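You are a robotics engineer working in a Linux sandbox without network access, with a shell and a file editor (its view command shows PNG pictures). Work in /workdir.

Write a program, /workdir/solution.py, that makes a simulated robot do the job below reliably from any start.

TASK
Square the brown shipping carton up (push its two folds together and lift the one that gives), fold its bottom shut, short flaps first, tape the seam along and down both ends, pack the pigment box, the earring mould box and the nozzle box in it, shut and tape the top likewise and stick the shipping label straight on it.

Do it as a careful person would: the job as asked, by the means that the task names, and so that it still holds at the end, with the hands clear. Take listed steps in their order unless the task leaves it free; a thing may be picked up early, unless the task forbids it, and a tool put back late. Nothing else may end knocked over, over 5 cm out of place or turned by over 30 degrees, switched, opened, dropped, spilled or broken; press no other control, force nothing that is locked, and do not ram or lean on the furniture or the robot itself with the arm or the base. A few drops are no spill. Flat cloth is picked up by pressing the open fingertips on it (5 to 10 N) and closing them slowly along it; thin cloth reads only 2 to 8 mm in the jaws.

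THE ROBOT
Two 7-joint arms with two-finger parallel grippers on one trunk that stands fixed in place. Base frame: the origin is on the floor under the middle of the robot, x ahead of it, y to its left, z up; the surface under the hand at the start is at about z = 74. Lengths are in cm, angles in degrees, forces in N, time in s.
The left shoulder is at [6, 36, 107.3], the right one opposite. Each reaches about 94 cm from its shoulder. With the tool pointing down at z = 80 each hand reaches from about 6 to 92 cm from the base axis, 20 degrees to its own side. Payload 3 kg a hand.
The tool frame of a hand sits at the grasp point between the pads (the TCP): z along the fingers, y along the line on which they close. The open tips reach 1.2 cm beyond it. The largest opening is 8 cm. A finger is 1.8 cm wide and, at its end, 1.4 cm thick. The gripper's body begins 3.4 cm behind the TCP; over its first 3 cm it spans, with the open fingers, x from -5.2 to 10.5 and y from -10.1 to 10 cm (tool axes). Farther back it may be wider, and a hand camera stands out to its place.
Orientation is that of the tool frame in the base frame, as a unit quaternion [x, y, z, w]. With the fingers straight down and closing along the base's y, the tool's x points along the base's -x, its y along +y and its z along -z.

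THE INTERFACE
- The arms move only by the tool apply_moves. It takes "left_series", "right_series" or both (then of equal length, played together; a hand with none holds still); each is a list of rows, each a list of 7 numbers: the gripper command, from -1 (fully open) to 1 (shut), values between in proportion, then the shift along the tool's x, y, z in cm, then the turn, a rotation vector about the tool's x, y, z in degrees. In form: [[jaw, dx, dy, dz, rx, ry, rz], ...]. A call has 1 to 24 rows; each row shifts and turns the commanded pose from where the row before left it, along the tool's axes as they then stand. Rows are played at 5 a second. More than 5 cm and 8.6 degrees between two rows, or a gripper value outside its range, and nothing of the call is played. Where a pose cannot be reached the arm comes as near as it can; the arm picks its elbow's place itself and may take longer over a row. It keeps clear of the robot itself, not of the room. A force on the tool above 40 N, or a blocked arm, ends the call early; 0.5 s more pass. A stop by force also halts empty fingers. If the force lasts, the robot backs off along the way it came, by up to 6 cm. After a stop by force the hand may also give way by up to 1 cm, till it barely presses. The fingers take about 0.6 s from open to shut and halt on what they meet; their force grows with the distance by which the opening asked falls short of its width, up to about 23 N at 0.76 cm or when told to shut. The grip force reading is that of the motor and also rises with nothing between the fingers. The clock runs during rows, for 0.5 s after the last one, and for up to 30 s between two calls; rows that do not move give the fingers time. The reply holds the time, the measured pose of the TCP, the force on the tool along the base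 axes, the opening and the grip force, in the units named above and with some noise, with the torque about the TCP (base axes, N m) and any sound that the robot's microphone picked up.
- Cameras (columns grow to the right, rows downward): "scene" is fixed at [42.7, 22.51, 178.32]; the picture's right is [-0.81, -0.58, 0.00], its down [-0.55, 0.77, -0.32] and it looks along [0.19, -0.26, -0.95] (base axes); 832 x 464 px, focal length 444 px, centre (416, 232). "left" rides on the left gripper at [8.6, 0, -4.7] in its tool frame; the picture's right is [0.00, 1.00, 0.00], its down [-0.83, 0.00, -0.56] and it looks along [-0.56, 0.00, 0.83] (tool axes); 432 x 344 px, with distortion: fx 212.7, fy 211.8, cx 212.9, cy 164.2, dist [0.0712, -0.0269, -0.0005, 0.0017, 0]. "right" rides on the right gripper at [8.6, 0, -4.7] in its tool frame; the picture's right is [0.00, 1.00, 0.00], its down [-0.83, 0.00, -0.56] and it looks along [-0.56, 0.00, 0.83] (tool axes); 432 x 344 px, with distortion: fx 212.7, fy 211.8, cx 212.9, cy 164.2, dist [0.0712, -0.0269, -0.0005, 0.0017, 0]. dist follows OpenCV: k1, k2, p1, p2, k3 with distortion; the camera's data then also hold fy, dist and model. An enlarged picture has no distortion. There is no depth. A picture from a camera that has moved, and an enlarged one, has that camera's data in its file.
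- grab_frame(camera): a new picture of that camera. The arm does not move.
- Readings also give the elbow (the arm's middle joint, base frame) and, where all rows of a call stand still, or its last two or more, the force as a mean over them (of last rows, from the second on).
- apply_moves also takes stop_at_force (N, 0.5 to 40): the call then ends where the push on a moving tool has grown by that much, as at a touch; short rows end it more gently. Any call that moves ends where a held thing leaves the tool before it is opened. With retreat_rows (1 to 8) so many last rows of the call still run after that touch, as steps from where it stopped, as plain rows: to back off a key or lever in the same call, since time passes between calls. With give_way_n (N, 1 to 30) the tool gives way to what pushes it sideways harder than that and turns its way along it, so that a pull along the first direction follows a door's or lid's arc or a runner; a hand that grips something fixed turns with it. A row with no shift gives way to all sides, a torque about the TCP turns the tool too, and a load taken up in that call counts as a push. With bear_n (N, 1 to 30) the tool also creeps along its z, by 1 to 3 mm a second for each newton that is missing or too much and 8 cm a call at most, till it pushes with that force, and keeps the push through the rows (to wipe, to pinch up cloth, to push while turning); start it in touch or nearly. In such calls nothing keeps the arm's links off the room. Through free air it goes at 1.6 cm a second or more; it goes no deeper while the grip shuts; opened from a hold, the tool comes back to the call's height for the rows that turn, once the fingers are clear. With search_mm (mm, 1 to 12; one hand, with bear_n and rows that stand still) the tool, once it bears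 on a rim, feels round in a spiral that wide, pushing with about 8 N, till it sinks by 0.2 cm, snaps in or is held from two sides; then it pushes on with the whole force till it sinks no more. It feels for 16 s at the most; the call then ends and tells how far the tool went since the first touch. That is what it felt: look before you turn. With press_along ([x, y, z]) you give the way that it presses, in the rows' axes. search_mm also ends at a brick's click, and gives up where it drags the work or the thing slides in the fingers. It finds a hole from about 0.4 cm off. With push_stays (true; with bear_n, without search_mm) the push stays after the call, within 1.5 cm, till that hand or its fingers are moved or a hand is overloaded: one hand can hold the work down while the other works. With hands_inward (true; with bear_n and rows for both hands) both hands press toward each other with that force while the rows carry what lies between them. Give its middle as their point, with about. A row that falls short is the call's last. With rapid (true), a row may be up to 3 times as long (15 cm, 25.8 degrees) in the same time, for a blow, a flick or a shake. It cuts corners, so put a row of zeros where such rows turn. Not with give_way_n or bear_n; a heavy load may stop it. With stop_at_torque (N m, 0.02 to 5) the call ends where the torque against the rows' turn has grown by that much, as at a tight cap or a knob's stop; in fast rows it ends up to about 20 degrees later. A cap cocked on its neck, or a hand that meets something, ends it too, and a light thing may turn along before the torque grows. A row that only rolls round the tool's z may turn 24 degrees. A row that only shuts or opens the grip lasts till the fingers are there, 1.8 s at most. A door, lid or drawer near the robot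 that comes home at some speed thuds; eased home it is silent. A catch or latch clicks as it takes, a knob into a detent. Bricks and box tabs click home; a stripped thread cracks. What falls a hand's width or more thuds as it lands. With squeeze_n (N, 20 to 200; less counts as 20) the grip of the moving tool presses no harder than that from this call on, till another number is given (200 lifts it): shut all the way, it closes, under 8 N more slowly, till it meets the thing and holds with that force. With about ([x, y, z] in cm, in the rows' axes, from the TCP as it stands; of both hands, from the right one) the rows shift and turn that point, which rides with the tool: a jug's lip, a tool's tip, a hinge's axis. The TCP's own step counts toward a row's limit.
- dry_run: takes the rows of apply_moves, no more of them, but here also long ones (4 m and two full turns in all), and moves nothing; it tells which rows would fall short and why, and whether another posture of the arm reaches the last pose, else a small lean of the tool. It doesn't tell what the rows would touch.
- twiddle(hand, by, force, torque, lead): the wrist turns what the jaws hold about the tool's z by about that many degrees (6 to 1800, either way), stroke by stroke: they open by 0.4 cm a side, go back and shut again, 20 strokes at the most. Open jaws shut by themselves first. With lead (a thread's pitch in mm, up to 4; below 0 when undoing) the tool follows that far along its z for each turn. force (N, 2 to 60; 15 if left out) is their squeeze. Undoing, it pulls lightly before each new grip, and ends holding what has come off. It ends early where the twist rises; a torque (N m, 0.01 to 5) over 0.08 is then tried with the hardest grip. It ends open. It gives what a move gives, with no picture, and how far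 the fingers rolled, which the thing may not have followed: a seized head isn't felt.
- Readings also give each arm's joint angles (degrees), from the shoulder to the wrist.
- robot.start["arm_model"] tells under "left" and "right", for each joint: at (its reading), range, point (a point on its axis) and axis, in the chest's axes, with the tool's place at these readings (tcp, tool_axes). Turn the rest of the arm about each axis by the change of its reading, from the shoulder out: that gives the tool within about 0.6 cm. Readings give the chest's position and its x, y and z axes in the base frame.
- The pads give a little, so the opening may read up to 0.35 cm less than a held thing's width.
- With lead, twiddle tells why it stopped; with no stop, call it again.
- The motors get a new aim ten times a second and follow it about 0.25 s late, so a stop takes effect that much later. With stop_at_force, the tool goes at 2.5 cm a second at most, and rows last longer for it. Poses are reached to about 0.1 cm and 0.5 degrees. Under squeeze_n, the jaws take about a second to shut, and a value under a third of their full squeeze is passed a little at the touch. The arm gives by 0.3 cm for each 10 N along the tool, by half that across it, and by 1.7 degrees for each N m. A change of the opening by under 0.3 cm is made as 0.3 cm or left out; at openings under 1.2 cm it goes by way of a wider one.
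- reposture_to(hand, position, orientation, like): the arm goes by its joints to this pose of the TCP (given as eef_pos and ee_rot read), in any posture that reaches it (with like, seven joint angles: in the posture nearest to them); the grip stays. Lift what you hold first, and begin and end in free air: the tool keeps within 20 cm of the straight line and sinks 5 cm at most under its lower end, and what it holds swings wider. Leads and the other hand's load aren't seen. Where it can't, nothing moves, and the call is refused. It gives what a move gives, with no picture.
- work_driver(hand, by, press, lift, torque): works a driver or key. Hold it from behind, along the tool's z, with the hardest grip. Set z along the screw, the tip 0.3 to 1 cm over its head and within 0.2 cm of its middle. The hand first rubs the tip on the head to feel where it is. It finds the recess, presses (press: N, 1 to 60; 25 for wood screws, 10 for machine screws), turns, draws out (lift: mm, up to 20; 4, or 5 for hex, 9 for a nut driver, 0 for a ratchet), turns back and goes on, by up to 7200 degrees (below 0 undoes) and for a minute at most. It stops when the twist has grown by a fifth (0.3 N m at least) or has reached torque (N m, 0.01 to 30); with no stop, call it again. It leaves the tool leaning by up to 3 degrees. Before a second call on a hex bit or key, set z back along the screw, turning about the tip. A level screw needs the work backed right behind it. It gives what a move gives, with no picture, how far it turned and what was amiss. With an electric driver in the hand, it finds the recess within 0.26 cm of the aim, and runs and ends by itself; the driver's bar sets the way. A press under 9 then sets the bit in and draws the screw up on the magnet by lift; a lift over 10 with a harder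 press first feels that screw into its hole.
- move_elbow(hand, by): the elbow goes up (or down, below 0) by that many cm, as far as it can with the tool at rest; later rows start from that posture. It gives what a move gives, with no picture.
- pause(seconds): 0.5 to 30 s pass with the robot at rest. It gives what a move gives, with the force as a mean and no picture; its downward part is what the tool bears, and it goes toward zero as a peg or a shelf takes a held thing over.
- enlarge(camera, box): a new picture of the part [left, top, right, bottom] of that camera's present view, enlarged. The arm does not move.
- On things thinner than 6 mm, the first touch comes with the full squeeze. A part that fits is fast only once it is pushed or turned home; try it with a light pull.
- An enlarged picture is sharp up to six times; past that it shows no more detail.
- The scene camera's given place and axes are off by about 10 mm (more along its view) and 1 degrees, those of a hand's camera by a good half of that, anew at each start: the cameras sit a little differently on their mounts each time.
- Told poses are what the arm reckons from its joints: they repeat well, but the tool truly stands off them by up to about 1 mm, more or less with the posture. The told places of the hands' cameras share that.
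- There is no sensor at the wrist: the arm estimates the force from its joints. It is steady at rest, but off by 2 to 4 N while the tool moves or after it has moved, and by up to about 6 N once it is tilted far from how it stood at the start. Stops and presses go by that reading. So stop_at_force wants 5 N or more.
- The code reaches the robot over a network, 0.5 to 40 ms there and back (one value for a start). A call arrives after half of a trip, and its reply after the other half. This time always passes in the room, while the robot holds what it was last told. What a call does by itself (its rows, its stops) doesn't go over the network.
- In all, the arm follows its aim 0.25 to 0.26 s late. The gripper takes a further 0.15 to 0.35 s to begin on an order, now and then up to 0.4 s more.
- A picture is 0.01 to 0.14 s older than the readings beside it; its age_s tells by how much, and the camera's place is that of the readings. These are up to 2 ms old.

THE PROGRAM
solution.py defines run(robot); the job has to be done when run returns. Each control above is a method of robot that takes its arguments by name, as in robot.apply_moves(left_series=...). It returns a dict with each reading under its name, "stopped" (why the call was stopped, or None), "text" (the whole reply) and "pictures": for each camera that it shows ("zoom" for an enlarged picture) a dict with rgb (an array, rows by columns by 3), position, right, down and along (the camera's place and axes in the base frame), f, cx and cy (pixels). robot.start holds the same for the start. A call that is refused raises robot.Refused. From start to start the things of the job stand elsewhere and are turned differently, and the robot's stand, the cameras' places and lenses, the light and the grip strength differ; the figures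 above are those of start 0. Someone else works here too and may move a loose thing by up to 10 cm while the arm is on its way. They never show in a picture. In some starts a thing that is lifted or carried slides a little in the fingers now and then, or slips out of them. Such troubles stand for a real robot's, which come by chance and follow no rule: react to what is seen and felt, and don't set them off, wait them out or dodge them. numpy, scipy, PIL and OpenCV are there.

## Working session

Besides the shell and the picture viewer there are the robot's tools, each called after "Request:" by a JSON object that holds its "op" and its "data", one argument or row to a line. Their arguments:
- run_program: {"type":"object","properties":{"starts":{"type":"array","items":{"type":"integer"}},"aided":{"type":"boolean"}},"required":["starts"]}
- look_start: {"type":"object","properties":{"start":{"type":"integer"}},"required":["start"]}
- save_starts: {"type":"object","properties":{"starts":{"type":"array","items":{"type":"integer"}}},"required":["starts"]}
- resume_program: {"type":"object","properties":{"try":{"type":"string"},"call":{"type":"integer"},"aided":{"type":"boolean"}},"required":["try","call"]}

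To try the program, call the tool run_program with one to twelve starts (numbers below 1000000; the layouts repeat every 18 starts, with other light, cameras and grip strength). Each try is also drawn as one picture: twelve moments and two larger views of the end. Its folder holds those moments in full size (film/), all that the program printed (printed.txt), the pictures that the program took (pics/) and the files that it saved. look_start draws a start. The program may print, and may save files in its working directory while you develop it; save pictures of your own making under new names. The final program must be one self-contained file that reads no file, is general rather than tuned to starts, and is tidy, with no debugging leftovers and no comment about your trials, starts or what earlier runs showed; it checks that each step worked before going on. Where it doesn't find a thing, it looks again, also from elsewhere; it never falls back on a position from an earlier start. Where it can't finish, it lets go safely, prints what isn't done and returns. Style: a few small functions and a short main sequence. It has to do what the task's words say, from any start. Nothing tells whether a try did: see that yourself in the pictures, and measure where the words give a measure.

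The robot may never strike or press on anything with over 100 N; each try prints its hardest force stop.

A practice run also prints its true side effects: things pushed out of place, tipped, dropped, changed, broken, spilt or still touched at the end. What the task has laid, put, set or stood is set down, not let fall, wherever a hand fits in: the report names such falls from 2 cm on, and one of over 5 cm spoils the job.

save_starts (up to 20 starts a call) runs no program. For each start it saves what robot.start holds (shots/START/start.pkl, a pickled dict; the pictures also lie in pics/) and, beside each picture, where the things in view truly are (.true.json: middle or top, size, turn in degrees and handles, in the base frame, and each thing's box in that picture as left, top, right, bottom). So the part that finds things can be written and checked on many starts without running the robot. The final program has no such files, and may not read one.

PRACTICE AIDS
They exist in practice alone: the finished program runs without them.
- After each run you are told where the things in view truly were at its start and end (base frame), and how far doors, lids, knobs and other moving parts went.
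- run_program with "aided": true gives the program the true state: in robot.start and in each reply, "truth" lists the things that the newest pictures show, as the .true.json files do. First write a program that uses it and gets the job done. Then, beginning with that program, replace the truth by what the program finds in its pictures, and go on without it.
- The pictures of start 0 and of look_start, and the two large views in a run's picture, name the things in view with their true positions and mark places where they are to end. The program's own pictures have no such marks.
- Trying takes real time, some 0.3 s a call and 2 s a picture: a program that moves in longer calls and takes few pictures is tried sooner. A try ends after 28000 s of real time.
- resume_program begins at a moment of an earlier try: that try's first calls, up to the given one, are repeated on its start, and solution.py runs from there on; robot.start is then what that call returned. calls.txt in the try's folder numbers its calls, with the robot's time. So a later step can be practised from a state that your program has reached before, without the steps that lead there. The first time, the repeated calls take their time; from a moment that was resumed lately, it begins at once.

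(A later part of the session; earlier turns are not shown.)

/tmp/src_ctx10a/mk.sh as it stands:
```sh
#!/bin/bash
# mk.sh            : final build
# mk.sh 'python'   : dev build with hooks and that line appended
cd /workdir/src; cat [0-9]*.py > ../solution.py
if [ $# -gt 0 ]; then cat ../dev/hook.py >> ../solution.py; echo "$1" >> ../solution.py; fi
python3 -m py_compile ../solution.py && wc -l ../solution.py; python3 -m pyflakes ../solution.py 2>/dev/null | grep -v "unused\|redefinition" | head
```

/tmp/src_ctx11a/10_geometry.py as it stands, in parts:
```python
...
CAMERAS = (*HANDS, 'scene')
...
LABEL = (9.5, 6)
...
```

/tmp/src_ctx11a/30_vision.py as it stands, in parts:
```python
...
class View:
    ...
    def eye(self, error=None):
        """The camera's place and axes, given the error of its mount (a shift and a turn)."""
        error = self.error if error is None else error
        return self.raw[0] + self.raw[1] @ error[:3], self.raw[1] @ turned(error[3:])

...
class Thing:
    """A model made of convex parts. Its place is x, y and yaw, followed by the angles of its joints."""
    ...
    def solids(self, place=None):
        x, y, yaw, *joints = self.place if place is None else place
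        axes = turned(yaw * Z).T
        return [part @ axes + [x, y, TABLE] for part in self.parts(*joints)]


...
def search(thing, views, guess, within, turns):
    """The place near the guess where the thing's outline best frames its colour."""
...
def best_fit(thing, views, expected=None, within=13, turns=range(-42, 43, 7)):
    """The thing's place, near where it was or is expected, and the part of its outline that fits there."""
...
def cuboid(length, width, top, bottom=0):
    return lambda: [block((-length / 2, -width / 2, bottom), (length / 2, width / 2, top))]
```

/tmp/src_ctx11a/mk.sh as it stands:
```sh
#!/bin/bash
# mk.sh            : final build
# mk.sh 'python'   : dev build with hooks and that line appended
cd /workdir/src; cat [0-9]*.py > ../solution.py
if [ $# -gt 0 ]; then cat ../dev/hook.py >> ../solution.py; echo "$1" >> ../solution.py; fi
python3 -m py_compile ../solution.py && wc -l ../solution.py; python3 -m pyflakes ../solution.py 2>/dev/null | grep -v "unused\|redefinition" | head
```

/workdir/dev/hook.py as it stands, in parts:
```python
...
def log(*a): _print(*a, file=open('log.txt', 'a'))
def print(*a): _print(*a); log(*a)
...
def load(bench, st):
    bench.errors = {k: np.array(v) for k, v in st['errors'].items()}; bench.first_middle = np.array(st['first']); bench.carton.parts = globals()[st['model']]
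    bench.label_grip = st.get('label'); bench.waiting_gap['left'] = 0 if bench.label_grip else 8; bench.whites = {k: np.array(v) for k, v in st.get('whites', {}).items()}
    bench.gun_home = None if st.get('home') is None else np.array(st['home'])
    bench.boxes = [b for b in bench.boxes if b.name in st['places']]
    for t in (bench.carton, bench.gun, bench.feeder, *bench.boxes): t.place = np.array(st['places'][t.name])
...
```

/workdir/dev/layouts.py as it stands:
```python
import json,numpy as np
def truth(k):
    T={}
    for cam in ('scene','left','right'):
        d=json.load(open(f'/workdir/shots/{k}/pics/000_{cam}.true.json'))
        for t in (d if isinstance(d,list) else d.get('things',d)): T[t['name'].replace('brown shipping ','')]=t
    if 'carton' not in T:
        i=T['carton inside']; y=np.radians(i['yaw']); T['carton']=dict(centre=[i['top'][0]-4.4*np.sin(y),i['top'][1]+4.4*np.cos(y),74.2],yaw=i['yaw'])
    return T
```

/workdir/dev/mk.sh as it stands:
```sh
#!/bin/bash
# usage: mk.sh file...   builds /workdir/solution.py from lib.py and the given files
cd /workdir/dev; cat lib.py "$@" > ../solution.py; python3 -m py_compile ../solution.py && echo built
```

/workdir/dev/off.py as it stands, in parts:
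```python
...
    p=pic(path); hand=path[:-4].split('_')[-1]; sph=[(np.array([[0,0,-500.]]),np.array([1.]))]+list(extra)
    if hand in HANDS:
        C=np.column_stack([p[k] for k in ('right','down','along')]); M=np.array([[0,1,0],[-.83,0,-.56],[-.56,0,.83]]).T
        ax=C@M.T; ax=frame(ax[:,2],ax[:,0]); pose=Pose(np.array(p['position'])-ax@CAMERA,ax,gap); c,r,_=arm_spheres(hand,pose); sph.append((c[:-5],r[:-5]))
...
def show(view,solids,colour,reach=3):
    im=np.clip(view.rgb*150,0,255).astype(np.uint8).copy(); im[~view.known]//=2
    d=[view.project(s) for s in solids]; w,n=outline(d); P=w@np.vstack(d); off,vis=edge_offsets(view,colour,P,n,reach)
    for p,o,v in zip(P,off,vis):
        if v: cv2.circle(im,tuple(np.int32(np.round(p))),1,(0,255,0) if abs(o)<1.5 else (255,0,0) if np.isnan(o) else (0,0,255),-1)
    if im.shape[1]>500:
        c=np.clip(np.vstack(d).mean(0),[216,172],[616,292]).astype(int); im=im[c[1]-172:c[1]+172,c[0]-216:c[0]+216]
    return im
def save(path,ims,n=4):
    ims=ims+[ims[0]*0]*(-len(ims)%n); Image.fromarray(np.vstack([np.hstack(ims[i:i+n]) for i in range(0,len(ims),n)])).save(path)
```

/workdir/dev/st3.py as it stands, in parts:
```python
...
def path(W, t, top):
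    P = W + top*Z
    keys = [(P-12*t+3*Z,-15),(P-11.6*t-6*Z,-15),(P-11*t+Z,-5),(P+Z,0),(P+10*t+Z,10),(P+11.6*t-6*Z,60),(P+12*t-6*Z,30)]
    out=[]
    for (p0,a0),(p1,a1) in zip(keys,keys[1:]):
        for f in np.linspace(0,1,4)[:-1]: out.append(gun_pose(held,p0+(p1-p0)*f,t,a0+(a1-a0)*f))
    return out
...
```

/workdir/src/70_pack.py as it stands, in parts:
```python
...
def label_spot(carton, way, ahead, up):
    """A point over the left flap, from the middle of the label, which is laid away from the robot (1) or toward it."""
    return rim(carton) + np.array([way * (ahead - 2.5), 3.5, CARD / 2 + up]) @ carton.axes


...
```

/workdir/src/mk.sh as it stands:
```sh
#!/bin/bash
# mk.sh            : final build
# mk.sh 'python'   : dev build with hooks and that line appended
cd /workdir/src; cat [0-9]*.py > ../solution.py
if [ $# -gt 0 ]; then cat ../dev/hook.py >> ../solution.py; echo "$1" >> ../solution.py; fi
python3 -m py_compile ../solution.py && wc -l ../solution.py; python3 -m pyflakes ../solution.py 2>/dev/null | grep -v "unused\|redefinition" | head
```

```bash
cd /workdir/runs/085_start3; python3 - <<'E'
import cv2, numpy as np
r=[cv2.imread(f'L{n:03d}.jpg') for n in (70,71,39)]
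top=np.hstack(r); rows=[top]+[cv2.imread(f'L{n:03d}.jpg') for n in (38,63)]
cv2.imwrite('/tmp/a.jpg',np.vstack(rows))
E
ls pics | wc -l; ls pics | tail -30 | tr '\n' ' '; awk '$1>=296 && $1<=312' joints.txt
```

```text
358
550_left.json 550_left.png 552_left.json 552_left.png 554_left.json 554_left.png 555_scene.json 555_scene.png 587_left.json 587_left.png 588_right.json 588_right.png 589_scene.json 589_scene.png 593_scene.json 593_scene.png 594_scene.json 594_scene.png 597_left.json 597_left.png 605_left.json 605_left.png 606_right.json 606_right.png 607_scene.json 607_scene.png 611_scene.json 611_scene.png 614_left.json 614_left.png 299 travel:263 -22 -46 -8 158 -6 68 -26 | 1 -20 2 134 11 60 -64 |
300 reposture:269 -30 -46 -1 157 0 68 -31 | 1 -20 2 134 11 60 -64 |
301 travel:263 -30 -46 -1 157 0 68 -31 | 2 49 4 75 26 49 -85 |
303 take_box:1120 -30 -46 -1 157 0 68 -31 | 2 58 6 71 26 44 -89 |
304 take_box:1121 -30 -46 -1 157 0 68 -31 | 2 61 6 70 26 43 -89 |
305 grip:252 -30 -46 -1 157 0 68 -31 | 2 61 6 70 26 43 -89 |
306 <lambda>:1244 -30 -46 -1 155 0 71 -30 | 1 58 6 73 26 43 -89 |
307 rise:258 -30 -46 -1 155 0 71 -30 | 1 37 4 68 22 67 -78 |
308 travel:263 -30 -46 -1 155 0 71 -30 | -23 -46 -7 158 -5 67 -26 |
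309 reposture:269 -30 -46 -1 155 0 71 -30 | -31 -45 0 157 0 68 -31 |
310 travel:263 2 -10 25 124 13 57 -41 | 0 -20 4 134 12 60 -64 |
311 reposture:269 10 -10 17 124 11 56 -40 | 0 -20 4 134 12 60 -64 |
312 reposture:269 10 -10 17 124 11 56 -40 | 2 -20 2 135 11 60 -63 |
```

View /tmp/a.jpg

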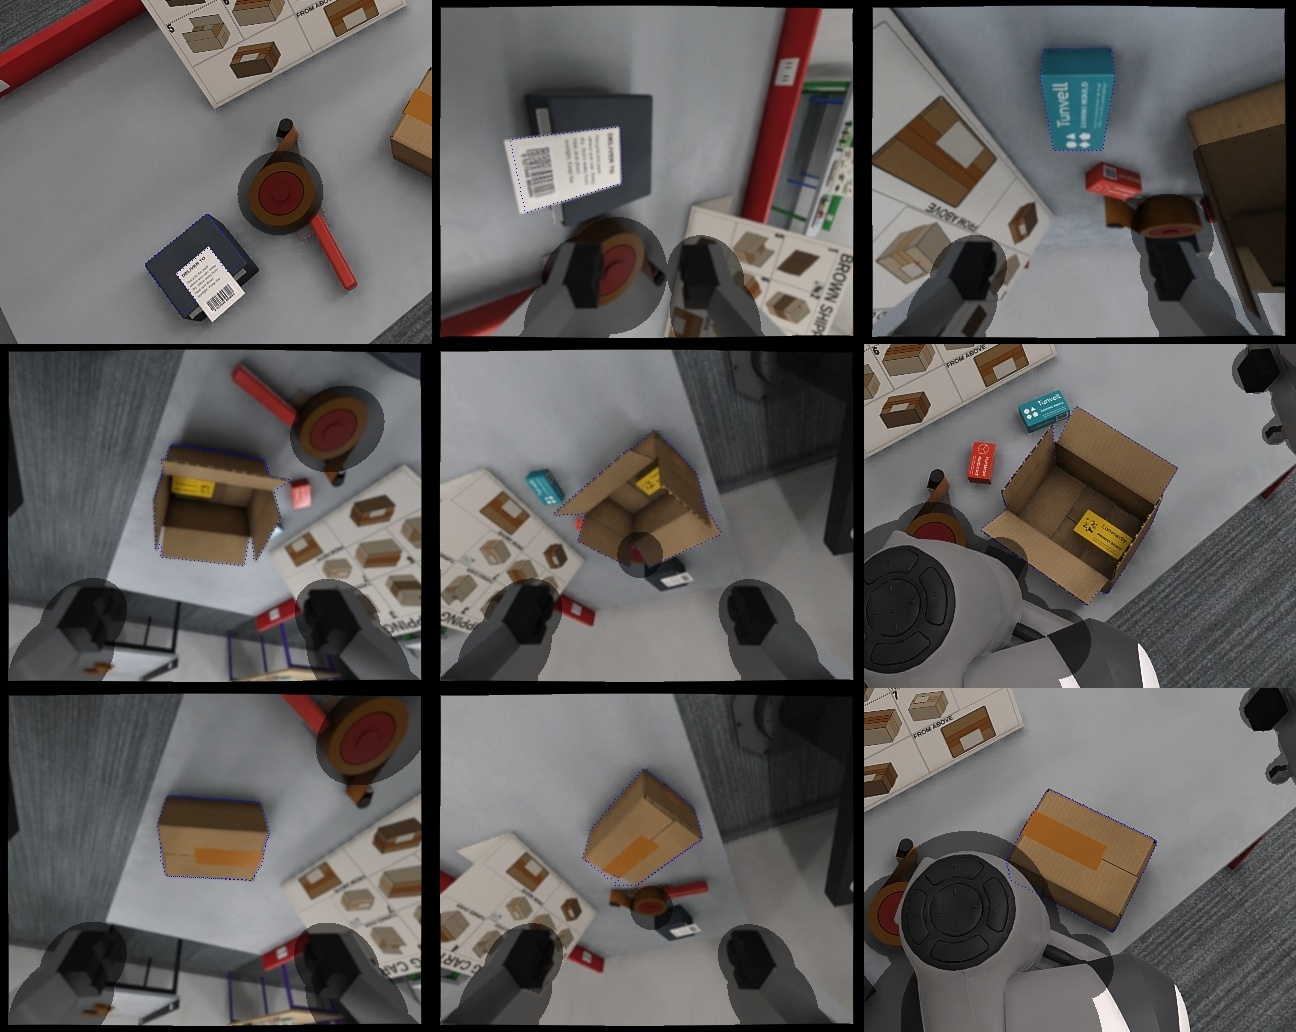

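```bash
cd /workdir/runs/085_start3; ls pics | grep png | tr '\n' ' ' | tail -c 700; python3 - <<'E'
import cv2, numpy as np
def crop(f,x,y,w=130,h=110): 
    return cv2.resize(cv2.imread(f)[y:y+h,x:x+w],None,fx=4,fy=4,interpolation=cv2.INTER_CUBIC)
import glob
ims=[cv2.imread(f'L{n:03d}.jpg') for n in (68,)]
cv2.imwrite('/tmp/a.jpg',np.hstack([crop('pics/588_right.png',135,75,140,125),crop('pics/587_left.png',140,85,140,125)]))
E
cd ..; for r in 07[1-9]* 08*; do [ -f $r/log.txt ] && grep -A14 "roller.*\[6\.[0-9]* " $r/log.txt | grep -E "roller [0-9]+ \[ ?-|heard.*snap|heard: rip$" | sed 's/ *roller [0-9]*//; s/   \. [0-9]* lay_tape:[0-9]* *//' | awk -v r=$r 'BEGIN{print r} {print "  " $0}' | cut -c1-70; done | head -150
```

```text
.png 418_scene.png 420_left.png 421_right.png 422_scene.png 434_left.png 435_right.png 436_scene.png 438_left.png 439_right.png 440_scene.png 450_left.png 451_right.png 452_scene.png 454_left.png 455_right.png 456_scene.png 466_left.png 467_right.png 468_scene.png 470_left.png 471_right.png 472_scene.png 485_left.png 486_right.png 487_scene.png 491_scene.png 493_right.png 500_left.png 502_left.png 504_left.png 505_scene.png 535_left.png 536_right.png 537_scene.png 541_scene.png 543_right.png 550_left.png 552_left.png 554_left.png 555_scene.png 587_left.png 588_right.png 589_scene.png 593_scene.png 594_scene.png 597_left.png 605_left.png 606_right.png 607_scene.png 611_scene.png 614_left.png 071_start4
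   [-5.76  0.07  1.07] F [0.5 0.6 4.4]
   [-9.68  0.18  1.03] F [0.  1.3 3.2]
   [-12.5    0.19  -1.43] F [-1.8  0.4 -3.6]
   [-11.63   0.18  -1.78] F [-12.6   1.2  -2.1]
   [-11.58   0.2   -5.4 ] F [-7.7  0.1 -0.6]
   [-11.63   0.17  -5.43] F [-7.6  1.2 -5.7]
   [-11.58   0.15  -5.42] F [-7.1 -0.  -5.2]
  heard: snap
   [-11.62   0.16  -5.44] F [-8.4  0.1 -7. ]
   [-15.98   0.17   0.02] F [-2.1  1.  -6.2]
072_start4
   [-6.04  0.18  1.02] F [0.2 0.5 3.4]
   [-9.53  0.22  1.01] F [-0.7 -0.2 -0.3]
   [-12.37   0.2   -1.55] F [-1.1 -0.5 -3.7]
   [-11.59   0.33  -1.92] F [-13.6  -0.4  -2.1]
  heard: rip, rip, snap, rip
   [-11.58   0.34  -5.54] F [-8.6  0.5 -1.7]
     . 487 lay_gun_down:872  heard: snap, rip
     . 491 lay_gun_down:874  heard: snap
   [-6.03  0.18  0.97] F [ 1.4 -0.8  2.2]
   [-9.39  0.25  0.96] F [ 0.1 -0.2  1.7]
   [-12.28   0.3   -1.65] F [-1.6 -0.6 -3.5]
   [-11.55   0.42  -2.02] F [-11.7  -0.9  -2.3]
  heard: rip, snap, rip
   [-11.54   0.53  -5.69] F [-10.5  -0.   -1. ]
     . 537 lay_gun_down:872  heard: snap, rip
     . 541 lay_gun_down:874  heard: snap
073_start4
074_start4
   [-6.01  0.23  0.99] F [-0.5  0.   4.1]
   [-9.43  0.23  1.03] F [-1.9  0.8 -0.3]
   [-12.26   0.17  -1.54] F [-1.8 -0.2 -4.4]
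   [-11.58   0.36  -1.96] F [-12.7  -1.4  -3. ]
   [-11.55   0.45  -4.1 ] F [-6.5 -0.5 -3. ]
   [-11.54   0.42  -4.92] F [-9.5 -0.5 -2.6]
   [-11.58   0.36  -4.92] F [-7.4 -2.  -7. ]
   [-11.52   0.37  -4.89] F [-7.2  0.8 -6.2]
  heard: snap
   [-11.56   0.35  -4.84] F [-6.7  0.3 -5.8]
   [-15.85   0.33  -0.04] F [-1.8  0.7 -6. ]
075_start4
076_start4
077_start4
078_start0
078_start2
078_start7
079_start0
079_start2
   [-5.73 -0.06  1.05] F [0.6 4.3 6.3]
   [-9.71 -0.03  1.1 ] F [-1.5  3.5  2.4]
   [-12.43  -0.07  -1.39] F [-2.2  3.4 -1.6]
   [-11.5    0.02  -1.69] F [-7.3  3.4 -1.4]
   [-11.36  -0.01  -3.9 ] F [-6.9  4.1 -0.3]
   [-11.37   0.02  -4.63] F [-5.1  3.  -0.9]
   [-11.3    0.09  -4.61] F [-7.   4.  -2.7]
   [-11.24   0.01  -4.59] F [-4.3  4.2 -3.8]
  heard: snap
   [-11.28  -0.02  -4.53] F [-7.8  4.7 -3.5]
   [-15.97   0.04   0.22] F [-3.5  3.6 -4.5]
079_start7
   [-5.7  -0.05  1.22] F [ 3.3 -0.5  7.6]
   [-9.64 -0.04  1.19] F [2.2 0.9 4.2]
   [-12.49  -0.02  -1.41] F [ 2.6  0.3 -3.4]
   [-11.45  -0.05  -1.75] F [-4.3  1.7 -0.8]
   [-11.37   0.03  -4.02] F [-5.2  1.2  0.1]
   [-11.37   0.    -4.79] F [-5.  1.  0.]
   [-11.35   0.03  -4.78] F [-3.3  2.2 -0.5]
   [-11.32   0.02  -4.73] F [-3.5  1.  -1.3]
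  heard: snap
   [-11.31   0.01  -4.77] F [-2.1  0.1 -2.4]
   [-15.98  -0.01   0.1 ] F [ 1.4  2.3 -3.4]
080_start2
   [-5.79  0.15  1.07] F [0.  2.8 8. ]
   [-9.72  0.15  1.08] F [-1.1  3.2  2.8]
   [-12.51   0.12  -1.42] F [-2.1  2.2 -1. ]
   [-11.49   0.27  -1.7 ] F [-9.8  2.  -1. ]
   [-11.44   0.37  -3.89] F [-8.1  3.7  2.2]
   [-11.42   0.32  -4.67] F [-7.7  4.8  0. ]
   [-11.28   0.27  -4.67] F [-5.4  2.6 -2.8]
   [-11.24   0.21  -4.6 ] F [-5.5  1.4 -2.5]
  heard: snap
   [-11.24   0.21  -4.58] F [-7.6  1.  -2.7]
   [-15.99   0.27   0.15] F [-3.1  2.6 -2.4]
081_start2
082_start2
083_start0
   [-5.84  0.17  0.9 ] F [2.7 1.2 8.9]
   [-9.71  0.17  1.04] F [-0.1 -0.4  5. ]
   [-12.51   0.18  -1.48] F [-0.8  1.8  1.9]
   [-11.36   0.17  -1.7 ] F [-4.4  1.6  1. ]
   [-11.09   0.19  -3.93] F [-2.4  1.1  2.9]
   [-11.1    0.17  -4.68] F [-1.6  2.3  0.3]
   [-11.01   0.12  -4.61] F [-2.8  1.  -1.4]
   [-11.02   0.09  -4.67] F [-2.3  0.5 -1.6]
  heard: snap
   [-11.03   0.15  -4.63] F [-3.3 -0.   0.4]
   [-16.04   0.21   0.08] F [-0.4  0.7 -1.9]
   [-5.84  0.14  0.92] F [2.9 0.5 7.5]
   [-9.66  0.18  0.96] F [1.8 0.7 6.4]
   [-12.35   0.21  -1.46] F [ 1.1 -0.1  1.4]
   [-11.15   0.27  -1.64] F [-3.8  0.9  2.4]
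   [-10.81   0.26  -3.88] F [-3.5 -0.1  0.8]
  heard: snap, rip
   [-10.81   0.28  -4.68] F [-1.8 -1.2  1.5]
   [-10.74   0.22  -4.64] F [-3.  -0.5  0. ]
   [-10.65   0.12  -4.65] F [-1.8 -0.7  0.9]
  heard: snap
   [-10.73   0.1   -4.67] F [-2.7 -0.5  0.4]
   [-15.88   0.12   0.06] F [ 2.3  0.6 -0.5]
083_start1
083_start3
084_start1
   [-6.51  0.05  0.6 ] F [-1.3  1.3  3.8]
   [-8.46  0.05  1.29] F [ 0.8 -0.8  6.5]
     . 205 lay_gun_down:966  heard: snap
   [-6.31  0.15  0.84] F [-1.3  0.6  4.1]
  l[-1  0 23] r[20 -7 19] heard: rip
   [-9.49  0.35  1.19] F [ 15.2 -14.8  19.2]
   [-12.75   0.34  -0.55] F [-1.2 -7.3 -0.6]
     . 252 lay_gun_down:966  heard: snap stopped in row 15 (left hand)
084_start10
084_start3
085_start1
085_start10
085_start17
085_start3
   [-5.76  0.04  0.85] F [ 2.4 -3.1 -0.6]
   [-9.65  0.    0.92] F [ 2.  -4.9 -3.2]
   [-12.42  -0.02  -1.54] F [ 0.9 -3.7 -6.2]
   [-11.31   0.    -1.68] F [-3.4 -2.8 -5.9]
   [-10.96   0.01  -3.99] F [-3.  -3.8 -6.6]
   [-10.94   0.01  -4.72] F [-2.7 -4.  -6.3]
   [-10.92   0.02  -4.74] F [-3.1 -4.2 -7.2]
   [-10.89  -0.    -4.7 ] F [-2.2 -5.1 -6.6]
  heard: snap
   [-10.89  -0.04  -4.66] F [-3.6 -3.9 -8.1]
   [-15.82   0.09   0.01] F [ 0.4 -4.8 -8. ]
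   [-5.8   0.05  0.89] F [ 3.3 -4.8 -0.1]
   [-9.56  0.07  1.  ] F [ 2.5 -4.8 -4.7]
   [-12.39  -0.01  -1.51] F [ 1.3 -4.7 -8.5]
   [-11.31   0.09  -1.73] F [-3.3 -4.9 -5.9]
  heard: snap
   [-11.04   0.06  -3.91] F [-3.1 -5.  -7.1]
   [-5.81  0.02  0.77] F [ 2.8 -3.3 -3.1]
   [-9.71  0.11  0.77] F [ 2.5 -3.2 -4.9]
   [-12.34   0.09  -1.57] F [ 2.1 -2.9 -7.8]
   [-11.28   0.15  -1.81] F [-5.  -5.  -5.3]
   [-11.04   0.2   -4.08] F [-2.9 -4.6 -4.9]
  heard: snap, rip
```

View /tmp/a.jpg

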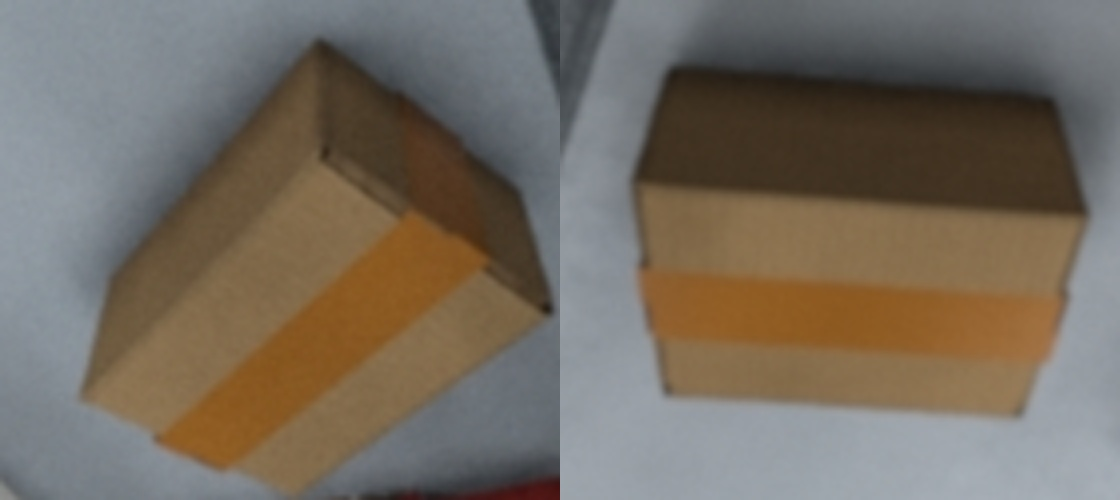

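```bash
cd /workdir; grep -h " label q" runs/*/log.txt | cut -c1-80; cd dev; python3 - <<'E'
from layouts import truth
for k in (0,2,3,4,7,10,19,24,33,43):
    T=truth(k); print(k, {n:T[n].get('size') for n in T if n in('shipping label','label feeder','pigment box')}, T.get('shipping label',{}).get('centre'))
E
cat off.py; cd ../runs; python3 - <<'E'
import cv2,glob,re,numpy as np
ims=[]
for r in ('083_start0','080_start2','085_start3','076_start4','081_start2'):
    t=open(r+'/log.txt').read(); m=re.search(r'  L(\d+) label q',t)
    if m: ims.append(cv2.imread(f'{r}/L{int(m[1]):03d}.jpg')[:, :432]); print(r)
cv2.imwrite('/tmp/a.jpg',np.hstack(ims[:4]))
E
```

```text
  L10 label q0.95 [67 38 25] err [ 0.41 -0.07 -0.67] 
  L11 label q0.67 [67 38 25] err [ 0.16  0.04 -0.8 ] 
  L14 label q0.95 [67 38 25] err [ 0.41 -0.07 -0.65] 
  L15 label q0.59 [67 38 25] err [ 0.16  0.08 -0.82] 
  L18 label q0.95 [67 38 25] err [ 0.41 -0.06 -0.65] 
  L19 label q0.65 [67 38 25] err [ 0.13  0.04 -0.85] 
  L22 label q0.95 [67 38 25] err [ 0.41 -0.07 -0.66] 
  L23 label q0.64 [67 38 25] err [ 0.14  0.04 -0.8 ] 
  L2 label q0.95 [67 38 25] err [ 0.41 -0.07 -0.65] 
  L3 label q0.65 [67 38 25] err [ 0.13  0.15 -1.02] 
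  L2 label q0.95 [67 38 25] err [ 0.41 -0.07 -0.67] 
  L3 label q0.67 [67 38 25] err [ 0.13  0.15 -1.02] 
  L6 label q0.98 [ 48 -18  16] err [ 0.03 -0.07 -0.18] 
  L2 label q0.95 [67 38 25] err [ 0.41 -0.07 -0.67] 
  L3 label q0.66 [67 38 25] err [ 0.12  0.13 -0.96] 
  L6 label q1.00 [ 56 -16  12] err [ 0.05 -0.13 -1.02] 
  L33 label q0.68 [ 57  36 -12] err [ 0.03  0.11 -0.1 ] 
  L41 label q0.11 [32 15  0] err [0.2  0.34 1.26] 
  L2 label q0.69 [ 57  35 -12] err [ 0.    0.1  -0.02] 
  L3 label q0.13 [ 57  35 -12] err [ 24.6  -16.4  -12.02] 
  L7 label q0.89 [ 55 -16   9] err [ 0.1   0.   -0.54] 
  L2 label q0.75 [ 57  35 -12] err [-0.02  0.09  0.  ] 
  L3 label q0.13 [ 57  35 -12] err [ 24.58 -16.51 -12.  ] 
  L7 label q0.88 [ 55 -15  17] err [0.07 0.05 0.01] 
  L61 label q0.98 [ 67  41 -28] err [-0.28  0.04 -0.1 ] 
  L62 label q0.07 [ 67  41 -28] err [ 34.72 -11.36 -28.1 ] 
  L66 label q0.86 [ 56 -15  19] err [-0.01  0.07  0.45] 
  L71 label q0.48 [68 28  4] err [0.36 0.1  0.32] 
  L74 label q0.48 [68 28  4] err [0.36 0.1  0.33] 
0 {'pigment box': [9.0, 4.5, 3.5], 'shipping label': [6.0, 9.5, 0.0], 'label feeder': [12.0, 11.8, 7.5]} [67.2, 40.7, 81.5]
2 {'pigment box': [9.0, 4.5, 3.5], 'shipping label': [6.0, 9.5, 0.0], 'label feeder': [12.0, 11.8, 7.5]} [57.3, 35.4, 81.5]
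3 {'pigment box': [9.0, 4.5, 3.5], 'shipping label': [6.0, 9.5, 0.0], 'label feeder': [12.0, 11.8, 7.5]} [67.3, 27.6, 81.5]
4 {'pigment box': [9.0, 4.5, 3.5], 'shipping label': [6.0, 9.5, 0.0], 'label feeder': [12.0, 11.8, 7.5]} [66.6, 38.1, 81.5]
7 {'pigment box': [9.0, 4.5, 3.5], 'shipping label': [6.0, 9.5, 0.0], 'label feeder': [12.0, 11.8, 7.5]} [53.4, 37.3, 81.5]
10 {'pigment box': [9.0, 4.5, 3.5], 'shipping label': [6.0, 9.5, 0.0], 'label feeder': [12.0, 11.8, 7.5]} [58.4, 27.6, 81.5]
import sys, json, glob; sys.path.insert(0,'/workdir')
import solution as S
from solution import *
from PIL import Image
S.fit=S._fit
def pic(path):
    d=json.load(open(path[:-4]+'.json')); d['rgb']=np.array(Image.open(path).convert('RGB')); return d
def mkview(path,error=np.zeros(6),gap=8,extra=(),white=None):
    p=pic(path); hand=path[:-4].split('_')[-1]; sph=[(np.array([[0,0,-500.]]),np.array([1.]))]+list(extra)
    if hand in HANDS:
        C=np.column_stack([p[k] for k in ('right','down','along')]); M=np.array([[0,1,0],[-.83,0,-.56],[-.56,0,.83]]).T
        ax=C@M.T; ax=frame(ax[:,2],ax[:,0]); pose=Pose(np.array(p['position'])-ax@CAMERA,ax,gap); c,r,_=arm_spheres(hand,pose); sph.append((c[:-5],r[:-5]))
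    return View(p,error,white,[np.concatenate(x) for x in zip(*sph)])
def show(view,solids,colour,reach=3):
    im=np.clip(view.rgb*150,0,255).astype(np.uint8).copy(); im[~view.known]//=2
    d=[view.project(s) for s in solids]; w,n=outline(d); P=w@np.vstack(d); off,vis=edge_offsets(view,colour,P,n,reach)
    for p,o,v in zip(P,off,vis):
        if v: cv2.circle(im,tuple(np.int32(np.round(p))),1,(0,255,0) if abs(o)<1.5 else (255,0,0) if np.isnan(o) else (0,0,255),-1)
    if im.shape[1]>500:
        c=np.clip(np.vstack(d).mean(0),[216,172],[616,292]).astype(int); im=im[c[1]-172:c[1]+172,c[0]-216:c[0]+216]
    return im
def save(path,ims,n=4):
    ims=ims+[ims[0]*0]*(-len(ims)%n); Image.fromarray(np.vstack([np.hstack(ims[i:i+n]) for i in range(0,len(ims),n)])).save(path)
083_start0
080_start2
085_start3
076_start4
081_start2Traceback (most recent call last):
  File "<stdin>", line 3, in <module>
  File "/workdir/dev/layouts.py", line 5, in truth
    d=json.load(open(f'/workdir/shots/{k}/pics/000_{cam}.true.json'))
                ~~~~^^^^^^^^^^^^^^^^^^^^^^^^^^^^^^^^^^^^^^^^^^^^^^^^
FileNotFoundError: [Errno 2] No such file or directory: '/workdir/shots/19/pics/000_scene.true.json'
```

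View /tmp/a.jpg

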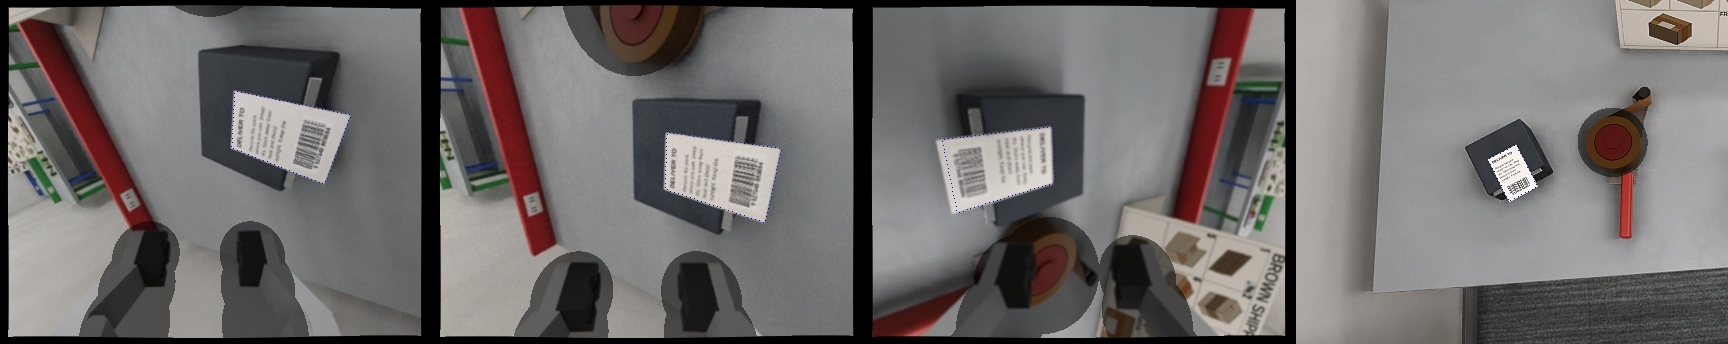

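```bash
cd /workdir; python3 - <<'E'
import sys; sys.path.insert(0,'dev'); from ed import sub
sub('30',"tint = np.clip((value - 0.5) / 0.4, 0, 1) * (saturation < 0.25)","tint = 3 * cv2.morphologyEx(value * np.clip(3 - saturation / 0.12, 0, 1), cv2.MORPH_CLOSE, np.ones((9, 9)))")
E
src/mk.sh "TRIES=2"; cd dev; cat > tl8.py <<'E'
from off import *
import re
from layouts import truth
ims=[]
for r in ('083_start0','080_start2','081_start2','085_start3','076_start4','077_start4'):
    d='/workdir/runs/'+r; k=int(r.split('start')[1]); sts=sorted(glob.glob(d+'/state*.json'))
    if not sts: continue
    st=json.load(open(sts[-1])); L=truth(k)['shipping label']; true=np.array([*L['centre'][:2],L['yaw']+90])
    pics=sorted(glob.glob(d+'/pics/*.png'))[-24:]
    for p in pics:
        cam=p[:-4].split('_')[-1]; j=json.load(open(p[:-4]+'.json')); eye=np.array(j['position'])
        near=cam=='left' and np.linalg.norm(eye-[*true[:2],81])<27 and eye[2]<104
        if near or (cam=='scene'):
            v=mkview(p,np.array(st['errors'][cam]),3.2,white=np.array(st['whites'][cam]) if st.get('whites') else None)
            t=Thing('label','white',cuboid(*LABEL,7.55,7.45),true+[.7,-.4,2]); pl,q=best_fit(t,[v],within=3 if near else 1); t.place=pl
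            print(r,p[-13:],'q%.2f'%q,(pl-true).round(2))
            if near: ims.append(show(v,t.solids(),'white'))
    if st.get('label'):
        for i in range(len(pics)-2):
            if [x[:-4].split('_')[-1] for x in pics[i:i+3]]==list(CAMERAS): last=pics[i:i+3]
        vs=[mkview(p,np.array(st['errors'][c]),8,white=np.array(st['whites'][c])) for p,c in zip(last,CAMERAS)]
        c=Thing('c','card',carton_on_bottom,st['places']['carton']); t=Thing('label','white',cuboid(*LABEL,10.55,10.45),[*label_spot(c,st['label'][0],0,0)[:2],c.place[2]])
        pl,q=best_fit(t,vs,within=4); print('  on carton',q,(pl-t.place).round(2)); t.place=pl; ims.append(show(vs[0],t.solids(),'white'))
save('/tmp/a.png',ims[:8])
E
python3 tl8.py
```

```text
1385 ../solution.py
083_start0 447_scene.png q0.95 [ 0.07  0.06 -0.12]
083_start0 462_scene.png q0.95 [ 0.08  0.06 -0.12]
083_start0 496_scene.png q0.95 [ 0.08  0.06 -0.1 ]
083_start0 500_scene.png q0.95 [ 0.07  0.06 -0.13]
083_start0 501_scene.png q0.95 [ 0.07  0.06 -0.13]
083_start0 /504_left.png q1.00 [-0.23  0.04  0.02]
083_start0 512_scene.png q0.00 [ 0.7 -0.4  2. ]
083_start0 518_scene.png q0.00 [ 0.7 -0.4  2. ]
083_start0 522_scene.png q0.00 [ 0.7 -0.4  2. ]
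083_start0 539_scene.png q0.00 [ 0.7 -0.4  2. ]
083_start0 542_scene.png q0.03 [ 2.42 -1.2   2.96]
  on carton 0.6698113207547169 [-0.03  0.29  0.05]
080_start2 525_scene.png q1.00 [ 0.2  -0.06  0.22]
080_start2 529_scene.png q1.00 [ 0.2  -0.06  0.18]
080_start2 530_scene.png q1.00 [ 0.2  -0.06  0.17]
080_start2 /533_left.png q1.00 [0.1  0.14 0.09]
080_start2 549_scene.png q0.23 [ 2.17 -2.43  0.93]
080_start2 553_scene.png q0.13 [ 2.18 -2.47  1.48]
080_start2 570_scene.png q0.23 [ 2.17 -2.44  0.81]
080_start2 574_scene.png q0.15 [ 2.14 -2.58  0.  ]
080_start2 592_scene.png q0.23 [ 2.17 -2.44  0.92]
080_start2 596_scene.png q0.15 [ 2.13 -2.59 -0.08]
081_start2 542_scene.png q1.00 [ 0.2  -0.06  0.17]
081_start2 543_scene.png q1.00 [ 0.2  -0.06  0.17]
081_start2 /546_left.png q1.00 [0.07 0.13 0.18]
081_start2 554_scene.png q0.17 [ 2.12 -2.64 -0.49]
081_start2 563_scene.png q0.23 [ 2.12 -2.59 -0.23]
081_start2 569_scene.png q0.15 [ 2.22 -2.5   1.22]
081_start2 587_scene.png q0.21 [ 2.12 -2.61 -0.44]
081_start2 590_scene.png q0.21 [ 2.12 -2.61 -0.42]
  on carton 0.75 [-0.35 -1.09 -5.23]
085_start3 505_scene.png q1.00 [0.26 0.05 0.57]
085_start3 537_scene.png q1.00 [0.26 0.05 0.59]
085_start3 541_scene.png q1.00 [0.26 0.05 0.57]
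085_start3 555_scene.png q1.00 [0.26 0.05 0.57]
085_start3 589_scene.png q1.00 [0.26 0.05 0.59]
085_start3 593_scene.png q1.00 [0.26 0.05 0.57]
085_start3 594_scene.png q1.00 [0.26 0.05 0.57]
085_start3 /597_left.png q1.00 [-0.    0.06  0.03]
085_start3 607_scene.png q1.00 [0.26 0.05 0.59]
085_start3 611_scene.png q1.00 [0.26 0.05 0.57]
085_start3 /614_left.png q1.00 [0.   0.05 0.06]
076_start4 568_scene.png q1.00 [ 0.38 -0.08 -0.36]
076_start4 569_scene.png q1.00 [ 0.38 -0.08 -0.36]
076_start4 570_scene.png q1.00 [ 0.38 -0.08 -0.36]
076_start4 /573_left.png q1.00 [ 0.07  0.09 -0.84]
076_start4 584_scene.png q0.03 [ 1.25 -1.4   2.75]
076_start4 599_scene.png q0.20 [ 3.34 -0.96  0.78]
076_start4 602_scene.png q0.20 [ 3.34 -0.96  0.78]
077_start4 568_scene.png q1.00 [ 0.38 -0.08 -0.36]
077_start4 569_scene.png q1.00 [ 0.38 -0.08 -0.36]
077_start4 570_scene.png q1.00 [ 0.38 -0.08 -0.36]
077_start4 /573_left.png q1.00 [ 0.06  0.07 -0.86]
077_start4 584_scene.png q0.07 [ 3.04 -0.94  2.51]
077_start4 601_scene.png q0.20 [ 3.34 -0.93  0.21]
077_start4 604_scene.png q0.20 [ 3.34 -0.93  0.16]
```

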